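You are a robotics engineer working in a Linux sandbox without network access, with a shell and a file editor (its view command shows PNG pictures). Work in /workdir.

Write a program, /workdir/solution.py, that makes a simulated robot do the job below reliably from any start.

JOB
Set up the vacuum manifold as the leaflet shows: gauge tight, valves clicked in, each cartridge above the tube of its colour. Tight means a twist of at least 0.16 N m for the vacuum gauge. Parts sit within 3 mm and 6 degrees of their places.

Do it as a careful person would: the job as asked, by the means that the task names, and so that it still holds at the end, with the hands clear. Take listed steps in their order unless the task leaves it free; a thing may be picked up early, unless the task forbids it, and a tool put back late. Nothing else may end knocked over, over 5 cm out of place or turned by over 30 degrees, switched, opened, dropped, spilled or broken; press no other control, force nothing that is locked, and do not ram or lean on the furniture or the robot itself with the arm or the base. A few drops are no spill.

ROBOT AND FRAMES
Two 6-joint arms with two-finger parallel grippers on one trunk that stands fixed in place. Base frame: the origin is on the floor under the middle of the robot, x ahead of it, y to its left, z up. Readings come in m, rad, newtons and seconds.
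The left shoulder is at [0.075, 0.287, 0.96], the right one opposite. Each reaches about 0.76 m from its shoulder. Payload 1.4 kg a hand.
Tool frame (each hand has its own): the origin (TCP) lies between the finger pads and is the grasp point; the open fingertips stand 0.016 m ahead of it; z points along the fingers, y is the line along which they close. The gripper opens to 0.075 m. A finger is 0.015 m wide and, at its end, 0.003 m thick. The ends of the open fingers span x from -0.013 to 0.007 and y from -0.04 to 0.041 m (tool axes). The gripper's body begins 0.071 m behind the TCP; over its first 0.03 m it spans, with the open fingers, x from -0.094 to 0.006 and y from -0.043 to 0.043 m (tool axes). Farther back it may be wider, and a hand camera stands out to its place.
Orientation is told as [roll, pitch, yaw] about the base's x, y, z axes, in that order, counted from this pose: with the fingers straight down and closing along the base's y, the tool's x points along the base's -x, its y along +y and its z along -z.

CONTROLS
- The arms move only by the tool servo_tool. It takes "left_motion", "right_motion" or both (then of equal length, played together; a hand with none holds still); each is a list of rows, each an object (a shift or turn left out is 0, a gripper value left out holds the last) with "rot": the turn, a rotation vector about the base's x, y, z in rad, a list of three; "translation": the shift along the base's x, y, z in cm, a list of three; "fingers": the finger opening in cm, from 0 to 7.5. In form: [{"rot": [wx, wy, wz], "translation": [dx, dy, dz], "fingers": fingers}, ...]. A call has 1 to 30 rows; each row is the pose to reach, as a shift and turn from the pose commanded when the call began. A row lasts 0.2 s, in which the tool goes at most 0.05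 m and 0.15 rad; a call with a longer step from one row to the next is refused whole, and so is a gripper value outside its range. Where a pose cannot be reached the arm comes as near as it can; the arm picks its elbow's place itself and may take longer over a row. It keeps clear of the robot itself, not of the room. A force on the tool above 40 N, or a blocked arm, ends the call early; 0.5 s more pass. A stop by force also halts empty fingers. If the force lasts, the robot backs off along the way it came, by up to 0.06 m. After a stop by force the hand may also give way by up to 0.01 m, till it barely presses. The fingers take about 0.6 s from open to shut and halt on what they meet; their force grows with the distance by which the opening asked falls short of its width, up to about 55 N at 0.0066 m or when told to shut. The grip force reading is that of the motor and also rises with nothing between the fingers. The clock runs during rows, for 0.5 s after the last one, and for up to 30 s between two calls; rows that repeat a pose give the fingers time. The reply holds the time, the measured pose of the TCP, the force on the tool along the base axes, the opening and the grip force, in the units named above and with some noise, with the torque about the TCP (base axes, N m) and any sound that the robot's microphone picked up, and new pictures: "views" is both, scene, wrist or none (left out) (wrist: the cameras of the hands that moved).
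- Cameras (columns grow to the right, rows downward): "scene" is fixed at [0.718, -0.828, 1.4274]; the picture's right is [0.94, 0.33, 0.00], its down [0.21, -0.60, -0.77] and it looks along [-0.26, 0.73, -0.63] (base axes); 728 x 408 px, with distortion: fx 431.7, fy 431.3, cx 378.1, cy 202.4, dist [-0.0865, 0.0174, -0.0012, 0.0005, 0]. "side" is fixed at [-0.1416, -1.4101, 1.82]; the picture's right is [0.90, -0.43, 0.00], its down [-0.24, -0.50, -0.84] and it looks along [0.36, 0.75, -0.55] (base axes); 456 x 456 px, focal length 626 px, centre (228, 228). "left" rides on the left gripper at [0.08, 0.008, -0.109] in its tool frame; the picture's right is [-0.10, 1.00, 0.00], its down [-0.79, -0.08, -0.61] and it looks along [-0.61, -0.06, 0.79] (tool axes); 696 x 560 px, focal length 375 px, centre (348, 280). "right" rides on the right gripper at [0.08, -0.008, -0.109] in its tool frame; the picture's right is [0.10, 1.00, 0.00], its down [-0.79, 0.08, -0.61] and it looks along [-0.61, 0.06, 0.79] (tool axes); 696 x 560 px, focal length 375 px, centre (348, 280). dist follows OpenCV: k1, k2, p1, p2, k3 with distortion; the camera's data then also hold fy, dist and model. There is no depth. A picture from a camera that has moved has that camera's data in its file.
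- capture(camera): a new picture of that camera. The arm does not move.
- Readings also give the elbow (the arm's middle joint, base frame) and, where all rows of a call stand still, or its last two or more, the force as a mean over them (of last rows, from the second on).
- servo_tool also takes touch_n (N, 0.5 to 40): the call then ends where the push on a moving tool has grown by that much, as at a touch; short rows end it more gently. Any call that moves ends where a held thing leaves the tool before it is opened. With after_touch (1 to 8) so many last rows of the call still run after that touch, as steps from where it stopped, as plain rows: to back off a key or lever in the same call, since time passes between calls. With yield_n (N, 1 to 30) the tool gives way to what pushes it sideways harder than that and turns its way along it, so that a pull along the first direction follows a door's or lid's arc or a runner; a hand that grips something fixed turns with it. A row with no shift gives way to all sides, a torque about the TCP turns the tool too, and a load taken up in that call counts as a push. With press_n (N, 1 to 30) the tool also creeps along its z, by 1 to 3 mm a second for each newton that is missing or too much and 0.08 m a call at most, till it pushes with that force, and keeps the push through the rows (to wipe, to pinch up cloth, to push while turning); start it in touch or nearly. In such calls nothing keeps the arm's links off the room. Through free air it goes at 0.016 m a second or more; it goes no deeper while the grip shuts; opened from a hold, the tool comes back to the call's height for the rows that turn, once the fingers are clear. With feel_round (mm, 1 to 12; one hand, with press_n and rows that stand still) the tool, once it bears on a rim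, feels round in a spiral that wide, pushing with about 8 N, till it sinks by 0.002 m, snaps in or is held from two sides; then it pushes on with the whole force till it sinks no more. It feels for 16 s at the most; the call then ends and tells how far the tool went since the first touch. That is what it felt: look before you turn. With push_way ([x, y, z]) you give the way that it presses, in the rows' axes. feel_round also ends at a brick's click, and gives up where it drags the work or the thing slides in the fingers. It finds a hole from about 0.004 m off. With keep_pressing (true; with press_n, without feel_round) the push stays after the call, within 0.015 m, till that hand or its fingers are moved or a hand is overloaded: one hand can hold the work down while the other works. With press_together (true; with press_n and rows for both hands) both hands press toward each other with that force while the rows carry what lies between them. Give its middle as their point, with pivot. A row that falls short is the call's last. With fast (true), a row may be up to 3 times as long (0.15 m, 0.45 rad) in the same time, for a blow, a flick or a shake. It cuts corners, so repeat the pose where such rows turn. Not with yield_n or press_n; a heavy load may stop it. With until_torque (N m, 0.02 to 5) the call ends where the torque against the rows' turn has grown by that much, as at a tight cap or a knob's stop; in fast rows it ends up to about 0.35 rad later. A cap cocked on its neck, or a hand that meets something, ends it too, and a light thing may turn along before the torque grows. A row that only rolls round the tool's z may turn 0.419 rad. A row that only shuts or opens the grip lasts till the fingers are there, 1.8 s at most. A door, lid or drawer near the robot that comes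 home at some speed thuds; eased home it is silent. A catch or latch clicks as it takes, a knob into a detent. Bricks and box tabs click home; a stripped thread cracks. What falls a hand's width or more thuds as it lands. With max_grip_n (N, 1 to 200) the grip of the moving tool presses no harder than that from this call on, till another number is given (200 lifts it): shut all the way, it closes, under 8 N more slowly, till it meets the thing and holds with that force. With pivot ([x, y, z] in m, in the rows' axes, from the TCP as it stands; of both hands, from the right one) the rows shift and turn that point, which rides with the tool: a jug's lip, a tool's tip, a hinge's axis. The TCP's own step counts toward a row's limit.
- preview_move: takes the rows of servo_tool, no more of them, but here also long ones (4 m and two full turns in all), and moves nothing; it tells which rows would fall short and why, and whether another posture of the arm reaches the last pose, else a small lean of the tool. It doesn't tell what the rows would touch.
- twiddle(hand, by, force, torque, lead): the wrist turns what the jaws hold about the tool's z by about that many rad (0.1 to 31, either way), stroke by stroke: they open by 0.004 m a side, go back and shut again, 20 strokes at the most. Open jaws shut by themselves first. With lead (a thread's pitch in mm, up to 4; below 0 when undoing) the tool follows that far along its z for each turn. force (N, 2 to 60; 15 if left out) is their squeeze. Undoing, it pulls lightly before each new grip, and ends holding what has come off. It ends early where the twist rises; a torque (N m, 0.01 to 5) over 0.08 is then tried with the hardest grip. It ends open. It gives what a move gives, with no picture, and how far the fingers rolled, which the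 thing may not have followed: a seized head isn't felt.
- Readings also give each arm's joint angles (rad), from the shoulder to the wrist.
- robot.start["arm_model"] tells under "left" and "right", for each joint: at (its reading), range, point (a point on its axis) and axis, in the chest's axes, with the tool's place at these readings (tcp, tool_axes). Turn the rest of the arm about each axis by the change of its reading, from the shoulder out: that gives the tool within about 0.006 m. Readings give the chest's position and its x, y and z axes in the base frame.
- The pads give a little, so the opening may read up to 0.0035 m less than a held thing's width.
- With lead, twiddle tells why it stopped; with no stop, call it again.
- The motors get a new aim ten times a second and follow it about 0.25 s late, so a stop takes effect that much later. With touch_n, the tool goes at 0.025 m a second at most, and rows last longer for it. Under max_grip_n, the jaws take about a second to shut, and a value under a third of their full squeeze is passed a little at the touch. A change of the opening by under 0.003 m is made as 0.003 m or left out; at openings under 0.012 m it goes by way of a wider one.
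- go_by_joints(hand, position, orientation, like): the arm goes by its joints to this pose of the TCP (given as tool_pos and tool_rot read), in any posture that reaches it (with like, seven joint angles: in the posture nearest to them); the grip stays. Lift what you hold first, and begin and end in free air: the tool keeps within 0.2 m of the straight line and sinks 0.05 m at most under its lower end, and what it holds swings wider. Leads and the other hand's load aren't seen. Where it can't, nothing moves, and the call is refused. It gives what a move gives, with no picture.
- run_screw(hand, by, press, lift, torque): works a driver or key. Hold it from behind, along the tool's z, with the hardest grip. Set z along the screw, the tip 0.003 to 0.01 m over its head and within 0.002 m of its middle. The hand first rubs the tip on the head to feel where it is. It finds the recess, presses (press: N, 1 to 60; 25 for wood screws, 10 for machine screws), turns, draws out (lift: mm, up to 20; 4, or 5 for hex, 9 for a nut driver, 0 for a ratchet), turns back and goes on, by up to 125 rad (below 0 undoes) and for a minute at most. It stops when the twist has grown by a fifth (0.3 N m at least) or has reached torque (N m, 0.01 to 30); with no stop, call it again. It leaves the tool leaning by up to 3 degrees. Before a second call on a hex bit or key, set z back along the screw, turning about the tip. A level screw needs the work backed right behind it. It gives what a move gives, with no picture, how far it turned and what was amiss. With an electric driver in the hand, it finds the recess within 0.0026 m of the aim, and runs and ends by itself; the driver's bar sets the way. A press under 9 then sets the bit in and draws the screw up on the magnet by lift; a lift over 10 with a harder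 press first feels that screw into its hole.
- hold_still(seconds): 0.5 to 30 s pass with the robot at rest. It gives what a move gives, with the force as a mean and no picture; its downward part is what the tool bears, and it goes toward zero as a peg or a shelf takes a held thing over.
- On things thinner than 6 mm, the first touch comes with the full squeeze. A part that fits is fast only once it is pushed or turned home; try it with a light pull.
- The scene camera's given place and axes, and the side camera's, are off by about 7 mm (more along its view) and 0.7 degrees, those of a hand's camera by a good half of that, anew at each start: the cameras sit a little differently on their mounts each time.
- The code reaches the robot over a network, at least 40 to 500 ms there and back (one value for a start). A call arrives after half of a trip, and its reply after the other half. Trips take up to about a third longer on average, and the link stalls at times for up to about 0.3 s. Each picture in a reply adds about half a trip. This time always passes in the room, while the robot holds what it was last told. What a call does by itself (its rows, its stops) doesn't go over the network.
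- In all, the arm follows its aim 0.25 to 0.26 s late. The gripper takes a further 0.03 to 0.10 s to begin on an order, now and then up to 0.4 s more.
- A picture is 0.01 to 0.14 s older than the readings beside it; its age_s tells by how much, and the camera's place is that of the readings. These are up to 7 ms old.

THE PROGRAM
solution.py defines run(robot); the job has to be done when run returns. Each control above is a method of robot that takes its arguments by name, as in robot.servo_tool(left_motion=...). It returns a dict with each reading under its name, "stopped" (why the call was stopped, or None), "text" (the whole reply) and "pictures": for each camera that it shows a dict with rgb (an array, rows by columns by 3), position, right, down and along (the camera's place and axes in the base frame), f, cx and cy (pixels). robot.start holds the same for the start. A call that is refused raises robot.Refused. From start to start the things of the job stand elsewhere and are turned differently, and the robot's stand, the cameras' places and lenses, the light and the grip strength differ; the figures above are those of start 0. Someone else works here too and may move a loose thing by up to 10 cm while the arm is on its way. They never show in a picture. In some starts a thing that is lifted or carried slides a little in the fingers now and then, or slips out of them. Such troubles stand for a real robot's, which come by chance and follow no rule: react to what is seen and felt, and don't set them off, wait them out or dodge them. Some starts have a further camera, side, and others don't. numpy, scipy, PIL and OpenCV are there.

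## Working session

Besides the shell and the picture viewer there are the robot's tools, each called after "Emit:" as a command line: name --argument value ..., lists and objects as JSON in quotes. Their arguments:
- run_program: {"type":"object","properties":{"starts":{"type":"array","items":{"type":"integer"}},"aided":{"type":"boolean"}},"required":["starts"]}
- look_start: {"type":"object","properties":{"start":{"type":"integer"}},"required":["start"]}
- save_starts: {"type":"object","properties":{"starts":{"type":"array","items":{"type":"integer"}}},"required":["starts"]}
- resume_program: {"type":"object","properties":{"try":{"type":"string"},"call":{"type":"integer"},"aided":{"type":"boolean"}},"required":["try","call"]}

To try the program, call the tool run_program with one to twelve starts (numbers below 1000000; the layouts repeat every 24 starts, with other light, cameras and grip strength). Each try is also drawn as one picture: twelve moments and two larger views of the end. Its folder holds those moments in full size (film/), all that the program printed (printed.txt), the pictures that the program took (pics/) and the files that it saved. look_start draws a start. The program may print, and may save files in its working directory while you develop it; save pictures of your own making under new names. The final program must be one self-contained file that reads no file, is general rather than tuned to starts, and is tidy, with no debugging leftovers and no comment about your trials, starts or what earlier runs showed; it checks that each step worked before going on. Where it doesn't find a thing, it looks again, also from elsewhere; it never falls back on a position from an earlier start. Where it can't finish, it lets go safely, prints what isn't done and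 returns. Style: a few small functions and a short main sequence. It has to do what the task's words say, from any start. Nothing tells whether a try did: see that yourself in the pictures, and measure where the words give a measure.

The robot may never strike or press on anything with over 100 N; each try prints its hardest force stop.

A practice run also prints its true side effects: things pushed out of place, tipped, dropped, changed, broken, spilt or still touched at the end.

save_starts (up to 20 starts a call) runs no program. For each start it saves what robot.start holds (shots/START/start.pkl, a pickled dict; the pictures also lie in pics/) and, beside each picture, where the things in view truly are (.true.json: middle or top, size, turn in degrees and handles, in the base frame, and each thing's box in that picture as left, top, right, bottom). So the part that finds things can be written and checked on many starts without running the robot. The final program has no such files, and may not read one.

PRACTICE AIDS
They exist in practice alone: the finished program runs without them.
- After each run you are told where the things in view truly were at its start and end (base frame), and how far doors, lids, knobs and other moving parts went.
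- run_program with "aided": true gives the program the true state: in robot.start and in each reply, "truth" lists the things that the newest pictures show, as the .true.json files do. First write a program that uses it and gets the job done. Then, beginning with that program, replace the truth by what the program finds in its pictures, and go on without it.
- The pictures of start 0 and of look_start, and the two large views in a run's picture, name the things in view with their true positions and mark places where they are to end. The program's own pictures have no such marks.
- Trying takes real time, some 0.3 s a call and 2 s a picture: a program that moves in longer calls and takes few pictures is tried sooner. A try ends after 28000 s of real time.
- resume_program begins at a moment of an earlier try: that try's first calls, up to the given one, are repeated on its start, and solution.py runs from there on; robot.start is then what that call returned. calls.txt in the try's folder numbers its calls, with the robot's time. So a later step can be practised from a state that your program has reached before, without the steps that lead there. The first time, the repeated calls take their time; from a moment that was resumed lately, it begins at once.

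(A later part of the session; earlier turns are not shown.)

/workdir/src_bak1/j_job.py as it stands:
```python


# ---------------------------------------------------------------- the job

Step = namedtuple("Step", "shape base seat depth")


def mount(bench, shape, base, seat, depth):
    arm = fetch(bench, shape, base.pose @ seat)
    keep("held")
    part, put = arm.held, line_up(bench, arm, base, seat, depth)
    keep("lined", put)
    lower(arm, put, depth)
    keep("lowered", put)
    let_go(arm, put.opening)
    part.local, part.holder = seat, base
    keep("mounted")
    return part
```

```bash
cd /workdir; cat src/d_vision.py
```

```text
# ---------------------------------------------------------------- pictures

HUES = {"red": (0.82, -0.40, -0.42), "yellow": (0.55, 0.24, -0.79), "green": (-0.50, 0.81, -0.31),
        "blue": (-0.62, -0.15, 0.77), "purple": (0.20, -0.78, 0.58)}
STAND_DOUBT = np.array([1e-4, 1e-4, 0.01, 0.02, 0.02, 1e-4])
MOUNT_DOUBT = np.r_[0.003, 0.003, 0.006, [0.006] * 3]
OFFSET_DOUBT = np.array([0.04, 0.02, 0.02, 0.08, 0.04, 0.04])
SAG_DOUBT = np.array([0.003, 0.001, 0.002, 0.008, 0.008, 0.008])
PLAY_DOUBT = np.full(6, 0.002)
RESIDUE_DOUBT = np.full(6, 0.0012)


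class Calibration:
    """How the robot truly stands against its readings: its lean, the cameras' mounts, the joints' errors."""

    doubt = np.r_[STAND_DOUBT, np.tile(np.r_[MOUNT_DOUBT, OFFSET_DOUBT, SAG_DOUBT, PLAY_DOUBT], 2)]
    first = {"left": 6, "right": 30}

    def __init__(self):
        self.values = np.zeros(len(self.doubt))

    def stand(self):
        return nudge(self.values[:6])

    def mount(self, side):
        return MOUNTS[side] @ nudge(self.values[self.first[side]:][:6])

    def error(self, side, terms):
        return terms @ self.values[self.first[side] + 6:][:18]


def error_terms(side, q, play):
    return np.hstack([np.eye(6), np.diag(gravity(side, q)), np.diag(play)])


class View:
    """A hand camera's picture with the arm's joint readings."""

    def __init__(self, calibration, side, picture, q, play, gap):
        self.calibration, self.side, self.gap = calibration, side, gap
        self.rgb, self.f = cv2.GaussianBlur(balanced(np.asarray(picture["rgb"])), (0, 0), 0.6), picture["f"]
        self.centre = np.array([picture["cx"], picture["cy"]]) - 0.5
        self.q, self.terms, self.residue, self.blockers = q, error_terms(side, q, play), np.zeros(6), []
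        self.fingers = [Thing(FINGERS[s], shift(y=s * gap / 2), FIXED, holder=self) for s in (1, -1)]
        self.update()

    def update(self):
        self.joints = self.q + self.calibration.error(self.side, self.terms) + self.residue
        self.pose = self.calibration.stand() @ forward(self.side, self.joints)
        self.camera = self.pose @ self.calibration.mount(self.side)

    def project(self, points):
        p = apply(inv(self.camera), points)
        return p[..., :2] / np.maximum(p[..., 2:], 0.01) * self.f + self.centre

    def rays(self, pixels):
        return unit(np.column_stack([(pixels - self.centre) / self.f, np.ones(len(pixels))]) @ self.camera[:3, :3].T)

    def shows(self, points, others=(), held=False):
        """Which of the points are in the picture, and hidden by neither the hand nor the other things."""
        pixels = self.project(points)
        shown = ((pixels > 3) & (pixels < np.array(self.rgb.shape[1::-1]) - 4)).all(-1)
        if not held:
            shown[shown] = self.free[tuple(pixels[shown].astype(int).T[::-1])] > 0
        for other in [*others, *self.blockers, *self.fingers * held]:
            shown[shown] = ~other.hides(self.camera[:3, 3], points[shown])
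        return shown

    def sample(self, pixels):
        x, y = np.moveaxis(pixels.astype(np.float32), -1, 0)
        return cv2.remap(self.rgb, x, y, cv2.INTER_LINEAR, borderMode=cv2.BORDER_REPLICATE).astype(np.float32)

    def beside(self, things, above=0.0):
        """The mask of where the things' solids that rise above a height are not."""
        mask = np.ones(self.rgb.shape[:2], np.uint8)
        for thing in things:
            for corners in (apply(thing.pose, corners) for _, corners in thing.shape.solids if not thing.shape.clear):
                if corners[:, 2].max() > above and apply(inv(self.camera), corners)[:, 2].max() > 0:
                    cv2.fillConvexPoly(mask, cv2.convexHull(self.project(corners).astype(np.int32)), 0)
        return mask

    @cached_property
    def free(self):
        """Where the hand itself doesn't hide the scene."""
        return cv2.erode(self.beside(self.fingers + [Thing(PALM, self.pose)]), np.ones((9, 9), np.uint8))


def channel(rgb, look):
    r, g, b = cv2.split(rgb)
    if look in HUES:
        along, across = (cv2.transform(rgb, np.array([way])) for way in (HUES[look], unit(np.cross(HUES[look], [1, 1, 1]))))
        return np.maximum(along - 1.1 * np.abs(across), 0)
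    return cv2.min(cv2.min(r, g), b) - 2 * cv2.max(cv2.max(r, g), b) if look == "dark" else (r + g + b) / 3


def balanced(rgb):
    """The picture without its colour cast: most of what is bright in it is grey or white."""
    pixels = rgb[::4, ::4].reshape(-1, 3) + 1.0
    grey = pixels.mean(1, keepdims=True)
    cast = np.median((pixels / grey)[grey[:, 0] >= np.percentile(grey, 60)], axis=0)
    return cv2.transform(rgb, np.diag(1 / cast))


# ---------------------------------------------------------------- fitting shapes to pictures

FIXED = np.full(6, 1e-6)
UPRIGHT = np.array([0.02, 0.02, 0.0002, 0.001, 0.001, 0.2])
UNSURE = np.array([0.02, 0.02, 0.01, 0.02, 0.02, 0.2])
SEATED = np.array([0.001, 0.001, 0.001, 0.02, 0.02, 0.01])
SNUG = np.array([0.0003, 0.0003, 0.0003, 0.005, 0.005, 0.001])
KNOWN = np.array([0.001, 0.001, 0.0002, 0.001, 0.001, 0.004])
LOOSE = np.array([0.01, 0.01, 0.01, 0.15, 0.15, 0.15])


class Thing:
    """A shape with its pose: in the base frame, or in that of the tool or thing that holds it."""

    lost = fast = False
    match = seen = 0
    place = source = None

    def __init__(self, shape, local, doubt=UPRIGHT, holder=None):
        self.shape, self.local, self.doubt, self.holder = shape, local, doubt, holder

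    @property
    def mounted(self):
        return isinstance(self.holder, Thing)

    @property
    def root(self):
        return self.holder.root if self.mounted else self

    @property
    def pose(self):
        return self.holder.pose @ self.local if self.holder else self.local

    @property
    def centre(self):
        return apply(self.pose, self.shape.bounds.mean(0))

    def lose(self):
        self.local, self.holder, self.lost, self.fast = self.pose, None, True, False

    def distance(self, points, reach=0.05):
        """How far the points are from its solids, up to reach; below zero inside."""
        points, distances = apply(inv(self.pose), points), np.full(len(points), reach)
        near = ((points > self.shape.bounds[0] - reach) & (points < self.shape.bounds[1] + reach)).all(1)
        for planes, _ in self.shape.solids if near.any() else ():
            distances[near] = np.minimum(distances[near], (planes[:, :3] @ points[near].T + planes[:, 3:]).max(0))
        return distances

    def rate(self, matches, looks):
        """Notes how much of its edges the pictures bear out; each look counts about alike."""
        counts = {look: np.sum(looks == look) for look in set(looks)}
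        weights = np.array([1 / (counts[look] + 0.03 * len(looks)) for look in looks])
        self.seen, self.match = len(looks), weights @ matches / max(weights.sum(), 1e-9)

    def hides(self, eye, points):
        back = inv(self.pose)
        eye, points = apply(back, eye), apply(back, points)
        hidden = np.zeros(len(points), bool)
        for planes, _ in self.shape.solids if self.shape.may_hide(eye, points) else ():
            start = points @ planes[:, :3].T + planes[:, 3] + 0.15 * MM
            rate = (eye - points) @ planes[:, :3].T
            cross = -start / np.where(np.abs(rate) < 1e-9, 1e-9, rate)
            hidden |= np.where(rate < 0, cross, 0).max(1).clip(0) < np.where(rate >= 0, cross, 1).min(1).clip(max=1)
        return hidden


def visible_edges(view, thing, others):
    """Points on the thing's edges that the view shows, their inward normals in the picture, their looks."""
    T, eye = thing.pose, view.camera[:3, 3]
    step = 3.5 * norm(T[:3, 3] - eye) / view.f
    parts = [(np.hstack(np.broadcast_arrays(p, t, o)), [look] * len(p))
             for p, t, o, look in thing.shape.edges(apply(inv(T), eye), step)]
    rows = np.vstack([np.zeros((0, 9))] + [p[0] for p in parts])
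    looks = np.array([look for p in parts for look in p[1]], str)
    points = apply(T, rows[:, :3])
    pixels = view.project(points)
    along, out = (view.project(points + 1e-4 * unit(rows[:, k:k + 3]) @ T[:3, :3].T) - pixels for k in (3, 6))
    normals = unit(along[:, ::-1] * [1, -1])
    normals *= -np.sign((normals * out).sum(1))[:, None]
    keep = view.shows(points, {thing, *others}, thing.holder is view)
    if thing.shape is VALVE:
        keep &= ~thing.hides(eye, points + 0.04 * unit(points - eye) + 0.7 * MM * unit(rows[:, 6:]) @ T[:3, :3].T)
    return points[keep], normals[keep], looks[keep]


def edge_offsets(view, points, normals, looks, reach):
    """How far along its normal the picture shows each edge, and how distinct it is (0 to 1)."""
    steps = np.arange(-np.ceil(reach) - 2, np.ceil(reach) + 2.1, 0.5)
    offsets, strengths = np.zeros(len(points)), np.zeros(len(points))
    for look in set(looks):
        k = looks == look
        line = view.project(points[k])[:, None] + normals[k, None] * steps[:, None]
        aside = normals[k, None, ::-1] * [1, -1]
        rgb = sum(view.sample(line + d * aside) for d in (-1, 0, 1)) / 3
        values, level = channel(rgb, look), channel(rgb, "light") + 20
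        slope, contrast = ((v[:, 3:-1] - v[:, 1:-3]) / np.sqrt(level[:, 2:-2] * 100) for v in (values, level))
        if look == "any":
            slope = np.abs(slope)
        if look in HUES:
            tinting = cv2.filter2D(values / level, -1, np.array([[-1, -1, 0, 0, 0, 0, 0, 1, 1]]), borderType=cv2.BORDER_REPLICATE)
            slope += 0.3 * np.abs(contrast) * np.clip(tinting[:, 2:-2] / 0.2, 0, 1)
        peaks = (slope[:, 1:-1] >= slope[:, :-2]) & (slope[:, 1:-1] > slope[:, 2:])
        merit = peaks * np.minimum(slope[:, 1:-1], 0.25) * np.exp(-(steps[3:-3] / (reach + 0.5)) ** 2)
        best, row = merit.argmax(1), np.arange(k.sum())
        a, b, c = (slope[row, best + i] for i in range(3))
        offsets[k] = steps[3:-3][best] + 0.25 * np.clip((c - a) / np.maximum(2 * b - a - c, 1e-6), -1, 1)
        strengths[k] = (merit.max(1) > 0) * np.clip((b - 0.015) / 0.04, 0, 1)
    return offsets, strengths


def edge_equations(view, thing, others, reach):
    """Equations for the thing's motion against the camera: rows, misses (px), weights and matches."""
    points, normals, looks = visible_edges(view, thing, others)
    if thing.shape.clear:
        apart = cv2.erode(view.beside(others), None, iterations=int(reach) + 3)
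        keep = (looks != "any") | (apart[tuple(view.project(points).astype(int).T[::-1])] > 0)
        points, normals, looks = points[keep], normals[keep], looks[keep]
    offsets, strengths = edge_offsets(view, points, normals, looks, reach)
    p = apply(inv(view.camera), points)
    slope = np.column_stack([normals, -(normals * p[:, :2]).sum(1) / p[:, 2]]) * view.f / p[:, 2:]
    slope = slope @ view.camera[:3, :3].T
    weights = strengths * np.where(looks == "any", 0.4, 1) * min(1, 150 / max(len(points), 1))
    return np.hstack([slope, np.cross(points, slope)]), offsets, weights, strengths * (np.abs(offsets) < 1.3), looks


def link_equations(one, other, pixels, other_pixels):
    """The same for features that two views share: their rays have to meet."""
    a, b = one.rays(pixels), other.rays(other_pixels)
    base, across = other.camera[:3, 3] - one.camera[:3, 3], np.cross(a, b)
    depth = ((np.cross(base, b) * across).sum(1) / (across ** 2).sum(1).clip(1e-6)).clip(0.15, 2)
    slope = unit(across) * one.f / depth[:, None] / 1.5
    points = one.camera[:3, 3] + a * depth[:, None]
    return np.hstack([slope, np.cross(points, slope)]), slope @ base, np.full(len(a), min(1, 30 / len(a)))


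def adjust(views, things, reaches=(6, 4, 3, 2, 1.5, 1.5), others=(), shared=(), calibrate=False, slack=1.0):
    """Fits the things' poses, the views' residues and, if asked, the arms' calibrations to the pictures."""
    calibrations = [views[0].calibration] if calibrate else []
    doubts = ([(c, c.doubt) for c in calibrations] + [(v, RESIDUE_DOUBT * slack) for v in views]
              + [(t, t.doubt) for t in things])
    ends = np.cumsum([len(doubt) for _, doubt in doubts])
    span = {owner: slice(end - len(doubt), end) for (owner, doubt), end in zip(doubts, ends)}
    prior = 1 / np.concatenate([doubt for _, doubt in doubts]) ** 2
    x = np.concatenate([c.values for c in calibrations] + [v.residue for v in views] + [np.zeros(6 * len(things))])
    pivots = {t: np.eye(4) if isinstance(t.holder, View) else shift(*apply(t.local, t.shape.bounds.mean(0))) for t in things}
    guesses = {thing: inv(pivots[thing]) @ thing.local for thing in things}

    def motion(owner, camera=False):
        """How the tool or camera of a view, or a thing, moves with the unknowns."""
        M = np.zeros((6, len(x)))
        if isinstance(owner, Thing):
            M = motion(owner.holder) if owner.holder in span or isinstance(owner.holder, Thing) else M
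            if owner in span:
                M[:, span[owner]] = adjoint(owner.pose @ inv(owner.local) @ pivots[owner])
            return M
        M[:, span[owner]] = S = adjoint(owner.calibration.stand()) @ screws(owner.side, owner.joints)
        if calibrate:
            first = Calibration.first[owner.side]
            M[:, :6], M[:, first:first + 24] = np.eye(6), np.hstack([adjoint(owner.camera) * camera, S @ owner.terms])
        return M

    for reach in reaches:
        cameras = {view: motion(view, True) for view in views}
        blocks = [(cameras[a] - cameras[b], *link_equations(a, b, *pixels)) for a, b, *pixels in shared]
        for thing in things:
            found = {view: edge_equations(view, thing, [*things, *others], reach) for view in views}
            blocks += [(motion(thing) - cameras[view], *equations[:3]) for view, equations in found.items()]
            thing.rate(*(np.concatenate([equations[k] for equations in found.values()]) for k in (3, 4)))
        for view in views if calibrate else ():
            blocks += [(motion(finger) - cameras[view], *edge_equations(view, finger, (), 2 * reach)[:3])
                       for finger in view.fingers]
        step = robust_step(blocks, prior, x, 0.2 + 0.25 * reach)
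        x = x + step
        for calibration in calibrations:
            calibration.values = x[span[calibration]]
        for view in views:
            view.residue = x[span[view]]
            view.update()
        for thing in things:
            thing.local = pivots[thing] @ nudge(x[span[thing]]) @ guesses[thing]


def robust_step(blocks, prior, x, spread):
    step = np.zeros(len(x))
    for width in (3 * spread, 1.7 * spread, spread, spread):
        H, g = np.diag(prior), -prior * x
        for M, rows, misses, weights in blocks:
            w = weights / (1 + ((misses - rows @ (M @ step)) / width) ** 2) ** 1.5 / (2 * spread) ** 2
            H += M.T @ ((rows.T * w) @ rows) @ M
            g += M.T @ (rows.T @ (w * misses))
        step = np.linalg.solve(H, g)
    return step


def alternative(views, thing, guess, others):
    """The same thing, fitted from another first guess."""
    way = Thing(thing.shape, guess, thing.doubt, thing.holder)
    adjust(views, [way], (10, 7, 4, 2, 1.5), [other for other in others if other is not thing], slack=3)
    return way


def stem_match(views, valve, others):
    """How well the views bear out a valve's stem; nan where they hardly show it."""
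    matches = []
    for view in views:
        edges = visible_edges(view, valve, others)
        stem = apply(inv(valve.pose), edges[0])[:, 2] < 8.9 * MM
        offsets, strengths = edge_offsets(view, *(column[stem] for column in edges), 2.5)
        matches += list(strengths * (np.abs(offsets) < 1.3))
    return np.mean(matches) if len(matches) > 5 else np.nan


def check_ends(views, valve, others):
    """Takes a valve as lying end for end if its stem is clearly at the other end."""
    others = [other for other in others if other is not valve]
    if (match := stem_match(views, valve, others)) < 0.5:
        way = alternative(views, valve, valve.local @ shift(z=40 * MM) @ turn(x=np.pi), others)
        if stem_match(views, way, others) > match + 0.45:
            log("flipped")
            valve.local, valve.match = way.local, way.match


def shared_features(views):
    """Pairs of views with the pixels of the features that both show."""
    sift, found, pairs = cv2.SIFT_create(1500, contrastThreshold=0.015), [], []
    for view in views:
        keys, codes = sift.detectAndCompute(cv2.cvtColor(view.rgb, cv2.COLOR_RGB2GRAY), cv2.erode(view.free, np.ones((25, 25))))
        if len(keys) > 20:
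            found.append((view, np.array([key.pt for key in keys]) - 0.25, np.sqrt(codes / codes.sum(1, keepdims=True))))
    for (one, here, codes), (other, there, other_codes) in itertools.combinations(found, 2):
        distance = np.sqrt(np.maximum(2 - 2 * codes @ other_codes.T, 0))
        best, (first, second) = distance.argmin(1), np.partition(distance, 1, axis=1)[:, :2].T
        good = (first < 0.8 * second) & (distance.argmin(0)[best] == np.arange(len(best)))
        a, b = here[good], there[best[good]]
        near = np.abs(link_equations(one, other, a, b)[1]) < 50 if len(a) else []
        if np.sum(near) >= 12:
            a, b = a[near], b[near]
            _, good = cv2.findEssentialMat(a, b, one.f, tuple(one.centre), cv2.RANSAC, 0.99, 1.0, 200)
            if good is not None and good.sum() >= 10:
                pairs.append((one, other, a[good.ravel() > 0], b[good.ravel() > 0]))
    return pairs
```

```bash
cd /workdir; cat src/d_vision2.py src/d_vision3.py src/g_grasp.py
```

```text
# ---------------------------------------------------------------- searching the table

BENCH, BACKDROP = np.array([[0.2, -0.62], [0.8, 0.62]]), np.array([[0.55, -0.45], [0.84, 0.5]])
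DECKS = {STAND: 20 * MM, COVER: 34 * MM, RACK: 4 * MM}


def slopes(views, looks, z, area, grid, others):
    """The mean gradient of each channel over the level plane z, as the views show it."""
    x, y = np.meshgrid(*(np.arange(a, b, grid, dtype=np.float32) for a, b in area.T), indexing="ij")
    totals, weight = {look: np.zeros((2, *x.shape), np.float32) for look in looks}, np.full(x.shape, 0.5, np.float32)
    for view in views:
        H = np.array([[view.f, 0, view.centre[0]], [0, view.f, view.centre[1]], [0, 0, 1]]) @ (
            inv(view.camera) @ shift(*area[0], z))[:3, [1, 0, 3]] * [grid, grid, 1]
        warp = dict(M=H, dsize=x.shape[::-1], flags=cv2.INTER_LINEAR | cv2.WARP_INVERSE_MAP)
        ex, ey, ez = (view.camera[:3, 3] - z * UP).astype(np.float32)
        shown = cv2.erode(cv2.warpPerspective(view.free & view.beside(others, z), **warp), None)
        shown = shown / (1 + ((x - ex) ** 2 + (y - ey) ** 2) / ez ** 2)
        if shown.any():
            rgb = cv2.GaussianBlur(cv2.warpPerspective(cv2.blur(view.rgb, (2, 2), anchor=(0, 0)), **warp).astype(np.float32), (0, 0), 0.7)
            for look, total in totals.items():
                slope = np.array(np.gradient(channel(rgb, look))) / (channel(rgb, "light") + 20)
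                total += shown * slope / np.sqrt((slope ** 2).sum(0) + 0.06 ** 2)
            weight += shown
    return {look: total / weight for look, total in totals.items()}


def top_outline(shape, rest):
    """The main level of the edges of a resting shape, seen from above: points, inward directions, looks."""
    edges = [(apply(rest, p), np.broadcast_to(-out, p.shape) @ rest[:3, :3].T, [look] * len(p))
             for p, _, out, look in shape.edges(apply(inv(rest), 9 * UP), 2 * MM) if look != "any" and len(p)]
    points, inward, looks = (np.concatenate(part) for part in zip(*edges))
    level = (np.abs(points[:, 2] - np.median(points[:, 2])) < 12 * MM) & ((looks != "dark") | (shape is not GAUGE))
    return points[level], unit(inward[level, :2]), looks[level]


def proposals(views, shape, rest, area, others):
    """The likeliest poses of a shape that lies like rest, shifted and turned on the table."""
    points, inward, looks = top_outline(shape, rest)
    size = norm(points[:, :2], axis=1).max()
    grid = np.clip(size / 18, 1.5 * MM, 3 * MM)
    maps, half = slopes(views, set(looks), np.median(points[:, 2]), area, grid, others), int(size / grid) + 2
    best = yaws = np.zeros_like(maps[looks[0]][0])
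    for yaw in np.linspace(0, 2 * np.pi, 1 if shape is GAUGE else max(30, 5 * half // 2), endpoint=False):
        R, score = turn(z=yaw)[:2, :2], 0
        cells = (points[:, :2] @ R.T / grid).round().astype(int) + half
        for look, axis in itertools.product(maps, (0, 1)):
            kernel = np.zeros((2 * half + 1, 2 * half + 1), np.float32)
            np.add.at(kernel, tuple(cells[looks == look].T), (inward[looks == look] @ R.T)[:, axis] / len(cells))
            score = score + cv2.filter2D(maps[look][axis], -1, kernel, borderType=cv2.BORDER_CONSTANT)
        if shape in SLIM:
            onward = (1.6 * size / grid * R[:, 0]).round().astype(int)
            score = score - np.minimum(*(np.roll(cv2.dilate(score, None), way * onward, (0, 1)) for way in (1, -1))).clip(0)
        yaws, best = np.where(score > best, yaw, yaws), np.maximum(score, best)
    peaks = np.argwhere((best == cv2.dilate(best, np.ones((9, 9)))) & (best > 0.08))
    peaks = sorted(map(tuple, peaks), key=lambda cell: -best[cell])
    return (shift(*(area[0] + grid * np.array(cell))) @ turn(z=yaws[cell]) for cell in peaks)


def resting(shape, z=TABLE):
    """The pose in which a shape lies at the origin, on a level surface."""
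    if shape not in SLIM:
        return shift(z=z)
    radius, length = (6.8 * MM, 40 * MM) if shape is VALVE else (8 * MM, shape.bounds[1, 2])
    return shift(z=z + radius) @ turn(y=np.pi / 2 - 0.032 * (shape in CARTRIDGES)) @ shift(z=-length / 2)


def fitted(views, thing, others, reaches=(7, 5, 3, 2, 1.5)):
    """The thing, fitted to the views that show most of it."""
    points = apply(thing.pose, thing.shape.skin[::1 + len(thing.shape.skin) // 40])
    merits = {view: view.shows(points, others).mean() ** 2 / norm(view.camera[:3, 3] - thing.centre) for view in views}
    thing.match = thing.seen = 0
    if best := sorted(filter(merits.get, views), key=merits.get)[-7:]:
        adjust(best, [thing], reaches, others, slack=0.5)
    return thing


def overlap(thing, others):
    """The part of a thing's axis that runs inside another thing."""
    points = apply(thing.pose, np.outer(np.linspace(0.1, 0.9, 12), thing.shape.bounds[1] * UP))
    return max([np.mean(other.distance(points, MM) < 0) for other in others], default=0)


def lying(views, shape, others, area, z, doubt, count):
    """Where the views show such a shape lying at height z."""
    rest = resting(shape, z)
    ways = (Thing(shape, place @ turn(z=yaw) @ rest, doubt) for place in proposals(views, shape, rest, area, others)
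            for yaw in (0, np.pi))
    free = (thing for thing in ways if overlap(thing, others) < 0.4)
    return [fitted(views, thing, others) for thing in itertools.islice(free, 2 * count)]


def standing(views, shape, others):
    """Where they show it upright in a hole of the stand."""
    holes = SLOTS if shape in TUBES else [shift(x * MM, y * MM, 10 * MM) for x, y in STAND_HOLES]
    ways = [Thing(shape, stand.pose @ hole, SEATED) for stand in others if stand.shape is STAND for hole in holes]
    return [fitted(views, thing, others, (3, 2, 1.5)) for thing in ways if overlap(thing, others) < 0.4]


def freedom(shape):
    return LOOSE if shape in SLIM and shape is not VALVE else UPRIGHT


def search(views, shape, others, last_seen):
    """Where things of this shape are now: as last seen, on the table, in the stand, or on top of another thing."""
    doubt, count = freedom(shape), len(last_seen)
    places = [lambda: lying(views, shape, others, BACKDROP if shape is LEAFLET else BENCH, TABLE, doubt, 3 + 2 * count)]
    if shape in SLIM:
        places.insert(shape not in TUBES, lambda: standing(views, shape, others))
    for other in others if shape in SLIM or shape is GAUGE else ():
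        if other.shape in DECKS:
            area = other.centre[:2] + np.array([[-0.15], [0.15]])
            places.append(partial(lying, views, shape, others, area, other.pose[2, 3] + DECKS[other.shape], LOOSE, 3))
    ways = [fitted(views, Thing(shape, pose, doubt), others) for pose in last_seen]
    for place in places:
        ways, found = sorted(ways + place(), key=lambda thing: -thing.match), []
        for thing in ways:
            if thing.match > (0.58 if shape is VALVE else 0.42) and len(found) < count and overlap(thing, others + found) < 0.3:
                found.append(thing)
        if len(found) == count and found[-1].match > 0.55:
            break
    return found


def calibrate(views):
    """Learns the arms' errors from the first views; gives the big parts."""
    shared, things = shared_features(views), []
    adjust(views, [], (40, 20, 10, 5, 3, 2, 1.5), shared=shared, calibrate=True)
    for shape in COVER, RACK, TANK, STAND:
        for thing in sorted(lying(views, shape, things, BENCH, TABLE, UNSURE, 2), key=lambda thing: -thing.match)[:1]:
            things.append(Thing(shape, shift(*thing.pose[:2, 3], TABLE) @ turn(z=heading(thing.pose[:3, 0]))))
    adjust(views, things, (14, 10, 7, 5, 3, 2, 1.5), shared=shared, calibrate=True)
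    return [thing for thing in things if thing.match > 0.45]


# ---------------------------------------------------------------- planning grips

BACK = 45 * MM
Hold = namedtuple("Hold", "cost grip point width")
Station = namedtuple("Station", "cost tool opening part short")
Plan = namedtuple("Plan", "cost room hold pick put")
COST = itemgetter(0)
ASKEW = sorted(((yaw / 18) ** 2 + (roll / 12) ** 2, np.radians(yaw), np.radians(roll))
               for yaw in (0, -15, 15, -30, 30, -45, 45) for roll in (0, -8, 8, -16, 16, -24, 24, -32, 32))


def holds(shape):
    """The ways to hold a shape: how awkward, the tool's pose in its axes, the point and the width held."""
    def ways(points, turns, leans, width, depth, cost=0.0):
        return [Hold(cost + (lean / 70) ** 2, shift(*point) @ way @ turn(y=np.radians(lean)) @ DOWN @ shift(MM, 0, -depth * MM),
                     point, width * MM) for point in np.array(points) * MM for way in turns for lean in leans]

    upright, level = range(-40, 41, 10), [np.eye(4)]
    along, across = [np.eye(4), turn(z=np.pi)], [turn(z=np.pi / 2), turn(z=-np.pi / 2)]
    if shape is TANK:
        return ways([(0, y, 88) for y in (-43.5, 43.5)], along, upright, 8, 2)
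    if shape is RACK:
        return ways([(x, 0, 80) for x in (-95, 95)], across, upright, 10, 4)
    if shape is COVER:
        return [hold for x in range(-60, 61, 20) for hold in ways([(x, 0, 43)], along, upright, 26, 9.5, (x / 30) ** 2)]
    if shape is GAUGE:
        return ways([(0, 0, 22)], level, range(-50, 51, 10), 35.6, 7)
    if shape in TUBES:
        return ways([(0, 0, 68)], level, range(-50, 51, 10), 16, 6) + ways([(0, 0, 60)], level, (-65, -90, 90), 16, 9, 2)
    leans = -55, -65, -75, -90, -105, -120, -130, 55, 70, 90, 110, 130
    if shape is VALVE:
        endwise = [turn(x=np.pi / 2), turn(x=-np.pi / 2)]
        return (ways([(0, 0, 21)], level, leans, 14, 9) + ways([(0, 0, 24)], level, upright, 14, 9)
                + ways([(0, y, 15.5) for y in (-5, 5)], endwise, range(-120, -59, 15), 31, 9, 6))
    return [hold for z, cost in ((26, 0), (40, 0.5), (58, 1.5)) for hold in ways([(0, 0, z)], level, leans, 14, 9, cost)]


def spins(shape, pose):
    """The turns about its own axis that make no difference to a shape in that pose."""
    if shape in (TANK, RACK, COVER):
        return [pose @ turn(z=spin) for spin in (0, np.pi)[:1 + (shape is RACK)]]
    if pose[2, 2] > 0.9:
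        return [pose @ turn(z=spin) for spin in np.arange(24) * np.pi / 12]
    return [frame(way * UP, pose[:3, 2], pose[:3, 3]) for way in (1, -1)]


def pinches(shape, pose, hold, askew):
    """Tool poses for a hold, easiest first. A loose part may be taken askew: the closing fingers set it straight."""
    floor = pose[2, 3] + 35 * MM if shape is COVER else TABLE - 0.5 * MM
    tips = np.array([(x, y * (hold.width / 2 + 2.2 * MM), 16 * MM) for x in (-4 * MM, 6 * MM) for y in (1, -1)])
    starts = [(spun, spun @ hold.grip, shift(*apply(spun, hold.point))) for spun in spins(shape, pose)]
    for cost, yaw, roll in askew:
        for spun, tool, pivot in starts:
            tool = pivot @ turn(z=yaw) @ turn(*roll * unit(np.cross(tool[:3, 1], UP))) @ inv(pivot) @ tool
            short = max(floor - apply(tool, tips)[:, 2].min(), 0) / max(-tool[2, 2], 0.01)
            if tool[2, 2] < 0.3 and short < 5.2 * MM:
                yield Station(cost, tool @ shift(z=-short), hold.width / np.cos(yaw) + 20 * MM * abs(np.tan(yaw)), spun, short)


def strain(arm, tool, rise):
    """How near a grip at this tool pose, with the ways to and from it, takes the joints to their stops."""
    postures = []
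    for pose in tool, shift(z=rise) @ tool, tool @ shift(z=-BACK):
        postures.append(arm.solve(pose))
        if postures[-1] is None:
            return np.inf
    leeway = np.min([arm.leeway(posture) for posture in postures], axis=0)
    return np.sum((0.15 / leeway) ** 2) + 0.1 * np.sum((postures[0][4:] - (np.pi / 2, 0)) ** 2)


def crowding(room, tool, opening, rise):
    """How near the arm comes to other things there; small lying parts may be nudged."""
    least = np.array([-3 * MM if thing.shape in SLIM and thing.pose[2, 2] < 0.9 else 0.3 * MM for thing in room.things])
    gaps = np.inf
    for pose in tool, tool @ shift(z=-BACK / 2), tool @ shift(z=-BACK), shift(z=rise / 2) @ tool, shift(z=rise) @ tool:
        posture = room.arm.solve(pose)
        if posture is None or ((gaps := np.minimum(gaps, room.gaps(posture, opening))) < least).any():
            return np.inf
    return 2 * np.sum(np.maximum(1 - gaps[1:] / (6 * MM), 0) ** 2)


def station(room, shape, pose, hold, limit, askew=ASKEW[:1]):
    """The easiest way, below a limit of cost, for an arm to have a part at that pose in that hold; or None."""
    rise, best = rise_from(room.things, pose), None
    ways = itertools.takewhile(lambda way: way.cost < limit, pinches(shape, pose, hold, askew))
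    for way in ways:
        cost = way.cost + strain(room.arm, way.tool, rise)
        for spare, aside in (14, 0), (7, 0), (12, 4), (12, -4):
            if cost + abs(aside) / 4 < limit:
                tool, opening = way.tool @ shift(y=aside * MM), way.opening + spare * MM
                total = cost + abs(aside) / 4 + crowding(room, tool, opening, rise)
                if total < limit:
                    limit, best = total - 0.2, way._replace(cost=total, tool=tool, opening=opening)
    return best


def rise_from(things, pose):
    """How far a part has to go up from a pose to be free of what it stands in."""
    tops = [thing.pose[2, 3] + thing.shape.bounds[1, 2] for thing in things
            if thing.shape in (TANK, COVER, STAND, VALVE) and thing.pose[2, 3] < pose[2, 3] - 2 * MM
            and (np.abs(apply(inv(thing.pose), pose[:3, 3])[:2]) < thing.shape.bounds[1, :2]).all()]
    return max(25 * MM, max(tops, default=0) + 15 * MM - pose[2, 3])


def picks(bench, part, limit, choice=None):
    """For each arm and hold that can take the part up: a plan without its end; easiest and least tried first."""
    askew, plans = ASKEW if part.shape is COVER or part.pose[2, 2] < 0.9 else ASKEW[:1], []
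    for room, hold in itertools.product([bench.room(arm, PARK) for arm in bench.arms], choice or holds(part.shape)):
        cost = hold.cost + 2 * bench.tries[part, room.arm, hold.cost]
        if pick := station(room, part.shape, part.pose, hold, limit - cost, askew):
            plans.append(Plan(cost + pick.cost, room, hold._replace(grip=hold.grip @ shift(z=-pick.short)), pick, None))
    return sorted(plans, key=COST)


def finish(plans, shape, goal, limit):
    """The easiest of these plans that also brings the part to the goal, or None."""
    best = None
    for plan in plans:
        if plan.cost < limit and (put := station(plan.room, shape, goal, plan.hold, limit - plan.cost)):
            limit = plan.cost + put.cost
            best = plan._replace(cost=limit, put=put)
    return best
```

```bash
cd /workdir; cat src/h_bench.py src/j_job.py
```

```text
# ---------------------------------------------------------------- the bench

PARK = np.array([-0.6, 0.1, 1.8, 1.4, 1.5, 0.0])
SURVEY = np.array([[-0.1, 0.2, 1.8, 0.6, 2.0, -1.4], [-0.3, 0.4, 1.3, 1.4, 1.5, -0.9], [-0.4, 0.2, 1.8, 1.4, 1.4, -0.5],
                   [-0.4, 0.4, 1.5, 1.1, 1.4, 1.2], [-0.3, 0.0, 2.0, 0.8, 1.3, 1.3], [0.4, -0.1, 2.2, 1.1, 2.2, -1.2],
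                   [0.3, 0.6, 1.2, 1.4, 1.7, -0.4], [0.8, 0.4, 1.5, 1.3, 1.8, -0.3], [0.8, 0.6, 1.2, 1.3, 2.2, -1.5],
                   [0.9, 0.6, 1.2, 0.8, 1.8, -1.3], [0.7, 0.2, 1.9, 0.5, 1.2, 1.5], [0.5, 0.6, 1.2, 1.1, 0.9, 1.4]])
SLIPS = [(turn(y=angle), shift(z=along * MM)) for angle in (0, -0.15, 0.15, -0.3, 0.3, -0.5, 0.5) for along in (0, -7, 7)]


class Bench:
    """The two arms and what they know of the things on the table."""

    def __init__(self, robot):
        self.calibration, self.random = Calibration(), np.random.default_rng(0)
        self.arms = [Arm(robot, side, self.calibration) for side in SIGN]
        self.kit = [Thing(shape, np.eye(4)) for shape in KIT]
        self.tries, self.surveys, self.surveying, self.home = Counter(), 0, False, None
        for thing in self.kit:
            thing.lose()

    @property
    def things(self):
        return [thing for thing in self.kit if not thing.root.lost]

    def other(self, arm):
        return self.arms[arm is self.arms[0]]

    def loose(self, shape):
        if things := [thing for thing in self.things if thing.shape is shape and not thing.holder]:
            return things
        raise Astray(f"no {shape.name} is to be seen")

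    def room(self, arm, *postures, squeeze=0.0):
        """The room for an arm, with the other one where it is or in the given postures."""
        other, things = self.other(arm), self.kit + [UNSEEN] if self.surveying else self.things
        body = [piece for posture in postures or [other.posture] for piece in other.body(posture, other.gap)]
        return Room(arm, FURNITURE + [thing for thing in things if thing is not arm.held], body, squeeze)

    def swing(self, arm, posture):
        """Swings an arm to a posture if there is a free way; tells whether there was."""
        way = [] if norm(posture - arm.posture) < 0.03 else self.room(arm).route(posture)
        if way:
            arm.follow(way)
        return way is not None

    def travel(self, arm, posture):
        """Swings an arm to a posture; the other one makes way if it has to."""
        other = self.other(arm)
        for moves in [], [(other, PARK)], [(arm, PARK), (other, PARK)]:
            if all(self.swing(*move) for move in moves + [(arm, posture)]):
                return
        raise NoWay(f"the {arm.side} arm finds no free way")

    def look(self, arm):
        view, other = arm.look(), self.other(arm)
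        view.blockers = other.body(other.posture, other.gap)
        return view

    def observe(self, arm, points, postures=(), across=None, but=()):
        """Takes an arm to where its camera sees the points well, clear of the other arm's coming postures."""
        room, mount, other = self.room(arm, *postures), self.calibration.mount(arm.side), self.other(arm)
        blockers = other.body(other.posture, other.gap) + [thing for thing in self.things if thing not in but]
        postures = [arm.posture] + [arm.solve(camera @ inv(mount)) for camera in cameras_on(points.mean(0), self.random)]
        ways, good = [], [(np.inf, PARK)]
        for posture in (posture for posture in postures if posture is not None and arm.leeway(posture).min() > 0.05):
            camera = arm.tool(posture) @ mount
            (x, y, z), ray = apply(inv(camera), points).T, unit(points.mean(0) - camera[:3, 3])
            framed = (np.abs(x) < 0.8 * z) & (0.15 * z < -y) & (-y < 0.65 * z)
            cost = 8 * abs(z.mean()) + 8 * (1 - framed.mean()) + 2 * (ray[2] + 0.5) ** 2 + 0.4 * norm(posture - arm.posture) ** 0.25
            ways.append((cost + (0 if across is None else 2 * (unit(ray[:2]) @ unit(across[:2])) ** 2), posture, camera))
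        for cost, posture, camera in itertools.takewhile(lambda way: way[0] < good[0][0] + 0.1, sorted(ways, key=COST)):
            if room.gaps(posture, arm.gap).min() > 10 * MM:
                cost += 5 * np.any([thing.hides(camera[:3, 3], points) for thing in blockers], axis=0).mean()
                good = sorted(good + [(cost, posture)], key=COST)
        for _, posture in good[:3] + good[-1:]:
            if self.swing(arm, posture):
                break

    def refit(self, arm, views, things, reaches=(12, 8, 5, 3, 2, 1.5)):
        """Fits things, and what the arm holds, to views of which the first is that arm's own."""
        if part := arm.held:
            part.holder, things = views[0], things + [part]
        adjust(views, things, reaches, self.things, slack=3)
        if part and part.match < 0.55:
            for guess in [twist @ part.local @ along for twist, along in SLIPS]:
                way = alternative(views, part, guess, self.things)
                if way.match > part.match + 0.05 and way.seen > 0.6 * part.seen:
                    part.local, part.match = way.local, way.match
            adjust(views, things, reaches[2:], self.things, slack=3)
        for thing in things:
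            if thing.shape is VALVE and not thing.mounted:
                check_ends(views, thing, self.things)
        if part:
            part.holder = arm
        arm.residue = views[0].residue

    def assembly(self, thing):
        """A thing and all that is mounted on it, ready to be fitted as one."""
        parts = [part for part in self.things if part is not thing and part.root is thing]
        for part in parts:
            part.doubt = SNUG
        thing.doubt = UPRIGHT
        return [thing] + parts

    def survey(self):
        """Views all over the table, each time from other places, and of where missing things were last."""
        views, self.surveying = [], True
        for arm in (arm for arm in self.arms if not arm.held):
            with suppress(NoWay):
                self.travel(self.other(arm), PARK)
            postures = SURVEY + self.random.normal(0, 0.12 * bool(self.surveys), SURVEY.shape)
            for posture in postures[::-SIGN[arm.side]]:
                with suppress(NoWay):
                    if arm.leeway(posture).min() > -0.02 and self.room(arm).gaps(posture, OPEN).min() > 10 * MM:
                        self.travel(arm, posture)
                        views.append(self.look(arm))
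            for thing in [thing for thing in self.kit if thing.lost and thing.centre[2] > TABLE][:2]:
                with suppress(NoWay):
                    self.observe(arm, thing.centre + 0.06 * circle(8))
                    views.append(self.look(arm))
        self.surveys, self.surveying = self.surveys + 1, False
        return views


def cameras_on(target, random):
    """Camera poses all round a point, which have it in the clear part of their picture."""
    for bearing, dip, roll, distance in random.uniform((0, 0.15, 0, 0.17), (2 * np.pi, 1.3, 2 * np.pi, 0.45), (4000, 4)):
        ray = np.array([np.cos(bearing) * np.cos(dip), np.sin(bearing) * np.cos(dip), -np.sin(dip)])
        yield frame(UP, ray, target - distance * ray) @ turn(z=roll) @ turn(x=-0.36)


def best_match(parts):
    """How well an assembly is borne out: by its base or, in its stead, by the cover."""
    return max(part.match for part in parts if part is parts[0] or part.shape is COVER and part.seen > 50)


def confirmed(views, thing, things):
    """Whether the views still show a thing, or the cover on it, about where it was."""
    face = next((other for other in things if other.holder is thing and other.shape is COVER), thing)
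    others = [other for other in things if other is not face]
    again = fitted(views, Thing(face.shape, face.pose, freedom(face.shape)), others)
    if again.match < 0.5 and face is not thing:
        ways = lying(views, COVER, [other for other in others if other.root is not thing], BENCH, face.pose[2, 3], UPRIGHT, 3)
        again = max([again] + [way for way in ways if way.pose[:3, 0] @ face.pose[:3, 0] > 0], key=lambda way: way.match)
    if again.match > 0.5:
        thing.local = again.pose @ inv(face.pose) @ thing.pose
    return again.match > 0.5


def take_stock(bench):
    """Looks the table over and finds anew each loose thing that is missing or has moved."""
    views = bench.survey()
    for found in calibrate(views) if not bench.things else ():
        bench.kit[KIT.index(found.shape)] = found
    for shape in dict.fromkeys(KIT):
        loose = sorted((thing for thing in bench.kit if thing.shape is shape and not thing.holder), key=lambda thing: not thing.lost)
        if missing := [thing for thing in loose if thing.lost or not confirmed(views, thing, bench.things)]:
            others = [thing for thing in bench.things if thing.root not in missing]
            for thing, found in zip(missing, search(views, shape, others, [thing.pose for thing in missing])):
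                log("found", shape.name, found.match, found.centre, found.pose[2, 2], (found.centre - thing.centre) * (thing.centre[2] > TABLE) / MM)
                thing.local, thing.lost = found.local, False
    log("stock", len(views), "missing", [thing.shape.name for thing in bench.kit if thing.lost], stock=views)


# ---------------------------------------------------------------- making parts fast

TIGHT, CLEAR_OF_GAUGE = 0.2, 46 * MM


def leave(bench, arm, part, put):
    part.fast = True


def push_home(bench, arm, part, put):
    arm.press((inv(put.tool) @ put.part)[:3, 3], 8)
    part.fast = True


def click(bench, arm, part, put):
    """Presses a valve till it snaps in, if this grip is strong enough for that."""
    tip = (inv(put.tool) @ put.part)[:3, 3]
    try:
        for force in (25, 32) if arm.strength(arm.pose, tip) > 24 else ():
            if "snap" not in arm.heard:
                arm.grip(0)
                arm.press(tip, force)
                log("pressed", "snap" in arm.heard, (arm.pose - put.tool)[:3, 3] / MM, arm.gap / MM)
    finally:
        part.fast = "snap" in arm.heard


def arc(room, put, way):
    """The tool's poses as it turns one way about the part's axis, as far as it freely can."""
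    poses = []
    for angle in np.arange(0.1, 1.6, 0.1):
        pose = put.part @ turn(z=way * angle) @ inv(put.part) @ put.tool
        posture = room.arm.solve(pose)
        if posture is None or room.arm.leeway(posture).min() < 0.15 or room.gaps(posture, CLEAR_OF_GAUGE).min() < MM:
            break
        poses.append(pose)
    return poses


def screw(bench, arm, part, put):
    """Turns the gauge on, stroke by stroke, till it stands a twist well over what is asked for."""
    def twists(force):
        arm.grip(CLEAR_OF_GAUGE)
        arm.glide(*stroke[::-1], calm=False)
        if force:
            arm.grip(0, force)
        for half in np.array_split(stroke, 2):
            arm.glide(*half, calm=False)
            yield arm.reply[arm.side + "_wrist_torque"][2]

    bench.travel(bench.other(arm), PARK)
    room = bench.room(arm)
    onward = [put.tool] + arc(room, put, -1)
    stroke = arc(room, put, 1)[::-1] + onward
    log("stroke", len(stroke), len(onward))
    if len(stroke) < 6:
        return
    arm.glide(*onward, calm=False)
    friction = np.array(list(twists(0)))
    for turned in np.arange(0, 6, 0.1 * (len(stroke) - 1) / (2 * np.pi)):
        twist = list(twists(max(28, 7 * turned))) - friction
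        log("twist", turned, friction, twist, arm.gap / MM, (arm.pose - stroke[-1])[:3, 3] / MM)
        part.fast = arm.gap > 30 * MM and twist.min() > TIGHT
        if part.fast or arm.gap < 30 * MM:
            break
    arm.grip(CLEAR_OF_GAUGE)
    arm.glide(*onward[::-1], calm=False)


def regrip(bench, part):
    """Grips a part in its seat anew; a valve so that the arm can press hard."""
    def weakness(plan):
        return 30 - min(30, plan.room.arm.strength(plan.pick.tool, inv(plan.hold.grip)[:3, 3])) if part.shape is VALVE else 0

    if not (plans := picks(bench, part, 25)):
        raise Astray(f"no hand gets at the {part.shape.name}")
    return grasp(bench, part, min(plans, key=lambda plan: plan.cost + weakness(plan)), FULL_GRIP)


def check_seat(bench, arm, part):
    """Sees whether a part that was let go sits at its place."""
    seat, part.doubt = shift(*np.multiply(part.place, MM)), SEATED
    views, part.local = [bench.look(arm), bench.look(bench.other(arm))], seat
    bench.refit(arm, views, [*landmarks(part.holder), part])
    miss = inv(seat) @ part.local
    log("seated", part.shape.name, part.fast, part.match, part.seen, miss[:3, 3] / MM, np.degrees(rotvec(miss)), views=views, things=[part, part.holder])
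    if part.match < 0.2 or part.shape not in (GAUGE, VALVE) and (norm(miss[:3, 3]) > 4 * MM or miss[2, 2] < np.cos(0.12)):
        part.lose()
        raise Astray(f"the {part.shape.name} doesn't sit at its place")
    part.local = seat


# ---------------------------------------------------------------- the job

def mount(bench, shape, base, place, depth, fasten=leave):
    """Sees to it that a part of this shape sits fast at a place (mm) of the base; gives the part."""
    part, seat = next((thing for thing in bench.kit if thing.holder is base and thing.place == place), None), shift(*np.multiply(place, MM))
    for _ in range(3):
        if part and part.fast:
            return part
        keep("mount", shape.name)
        if part:
            arm, put = regrip(bench, part)
        else:
            arm = fetch(bench, shape, base.pose @ seat)
            part, put = arm.held, insert(bench, arm, base, seat, depth * MM)
            part.local, part.holder, part.place, arm.held = seat, base, place, None
        fasten(bench, arm, part, put)
        let_go(arm, max(put.opening, arm.opening))
        check_seat(bench, arm, part)
    raise Trouble(f"the {shape.name} isn't fast")


def assemble(bench):
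    """The steps of the leaflet; those that are done are passed over."""
    tank = bench.loose(TANK)[0]
    rack = mount(bench, RACK, tank, (0, 0, 11), 98)
    draw_near(bench, tank)
    for tube, x in zip(TUBES, PLACES):
        mount(bench, tube, rack, (x, 0, 4), 48)
    cover = mount(bench, COVER, tank, (0, 0, 83), 26)
    mount(bench, GAUGE, cover, (110, 0, 42), 8.5, screw)
    valves = [mount(bench, VALVE, cover, (x, 0, 42), 9, click) for x in PLACES]
    for cartridge, valve in zip(CARTRIDGES, valves):
        mount(bench, cartridge, valve, (0, 0, 21), 10, push_home)
    keep("assembled")
    inspect(bench, tank)
    push_back(bench)


def look_round(bench):
    take_stock(bench)
    if any(thing.lost for thing in bench.kit):
        take_stock(bench)


def empty_hands(bench):
    for arm in bench.arms:
        if arm.held:
            set_down(bench, arm, spare_places(bench, arm.held))


def park(bench):
    for arm in bench.arms:
        bench.travel(arm, PARK)


def recover(bench, trouble):
    """Frees the hands from what they are at, and deals with the trouble's cause."""
    for arm in bench.arms:
        with suppress(NoWay):
            if arm.held:
                lift(bench, arm)
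            elif not arm.opening:
                let_go(arm, arm.gap + 14 * MM)
    if isinstance(trouble, Astray):
        take_stock(bench)
    if isinstance(trouble, NoWay):
        empty_hands(bench)


def persist(bench, task, patience=7):
    """Does a task, and takes it up again after each trouble for as long as the job gets on."""
    failures, trouble = Counter(), None
    while True:
        try:
            if trouble:
                recover(bench, trouble)
            return task(bench)
        except Trouble as new:
            trouble, done, bench.surveying = new, sum(thing.fast for thing in bench.kit), False
            failures[done] += 1
            log("TROUBLE", type(trouble).__name__, trouble, trouble=trouble)
            print(f"{task.__name__}: {trouble}")
            if failures[done] == patience:
                print(f"{task.__name__}: given up")
                return recover_quietly(bench)


def recover_quietly(bench):
    with suppress(Trouble):
        recover(bench, None)


def run(robot):
    bench = Bench(robot)
    for task in look_round, assemble, empty_hands, push_back, park:
        persist(bench, task)
    if left := [thing.shape.name for thing in bench.kit if not thing.fast and thing.shape not in (TANK, STAND, LEAFLET)]:
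        print("Not done:", ", ".join(left))
```

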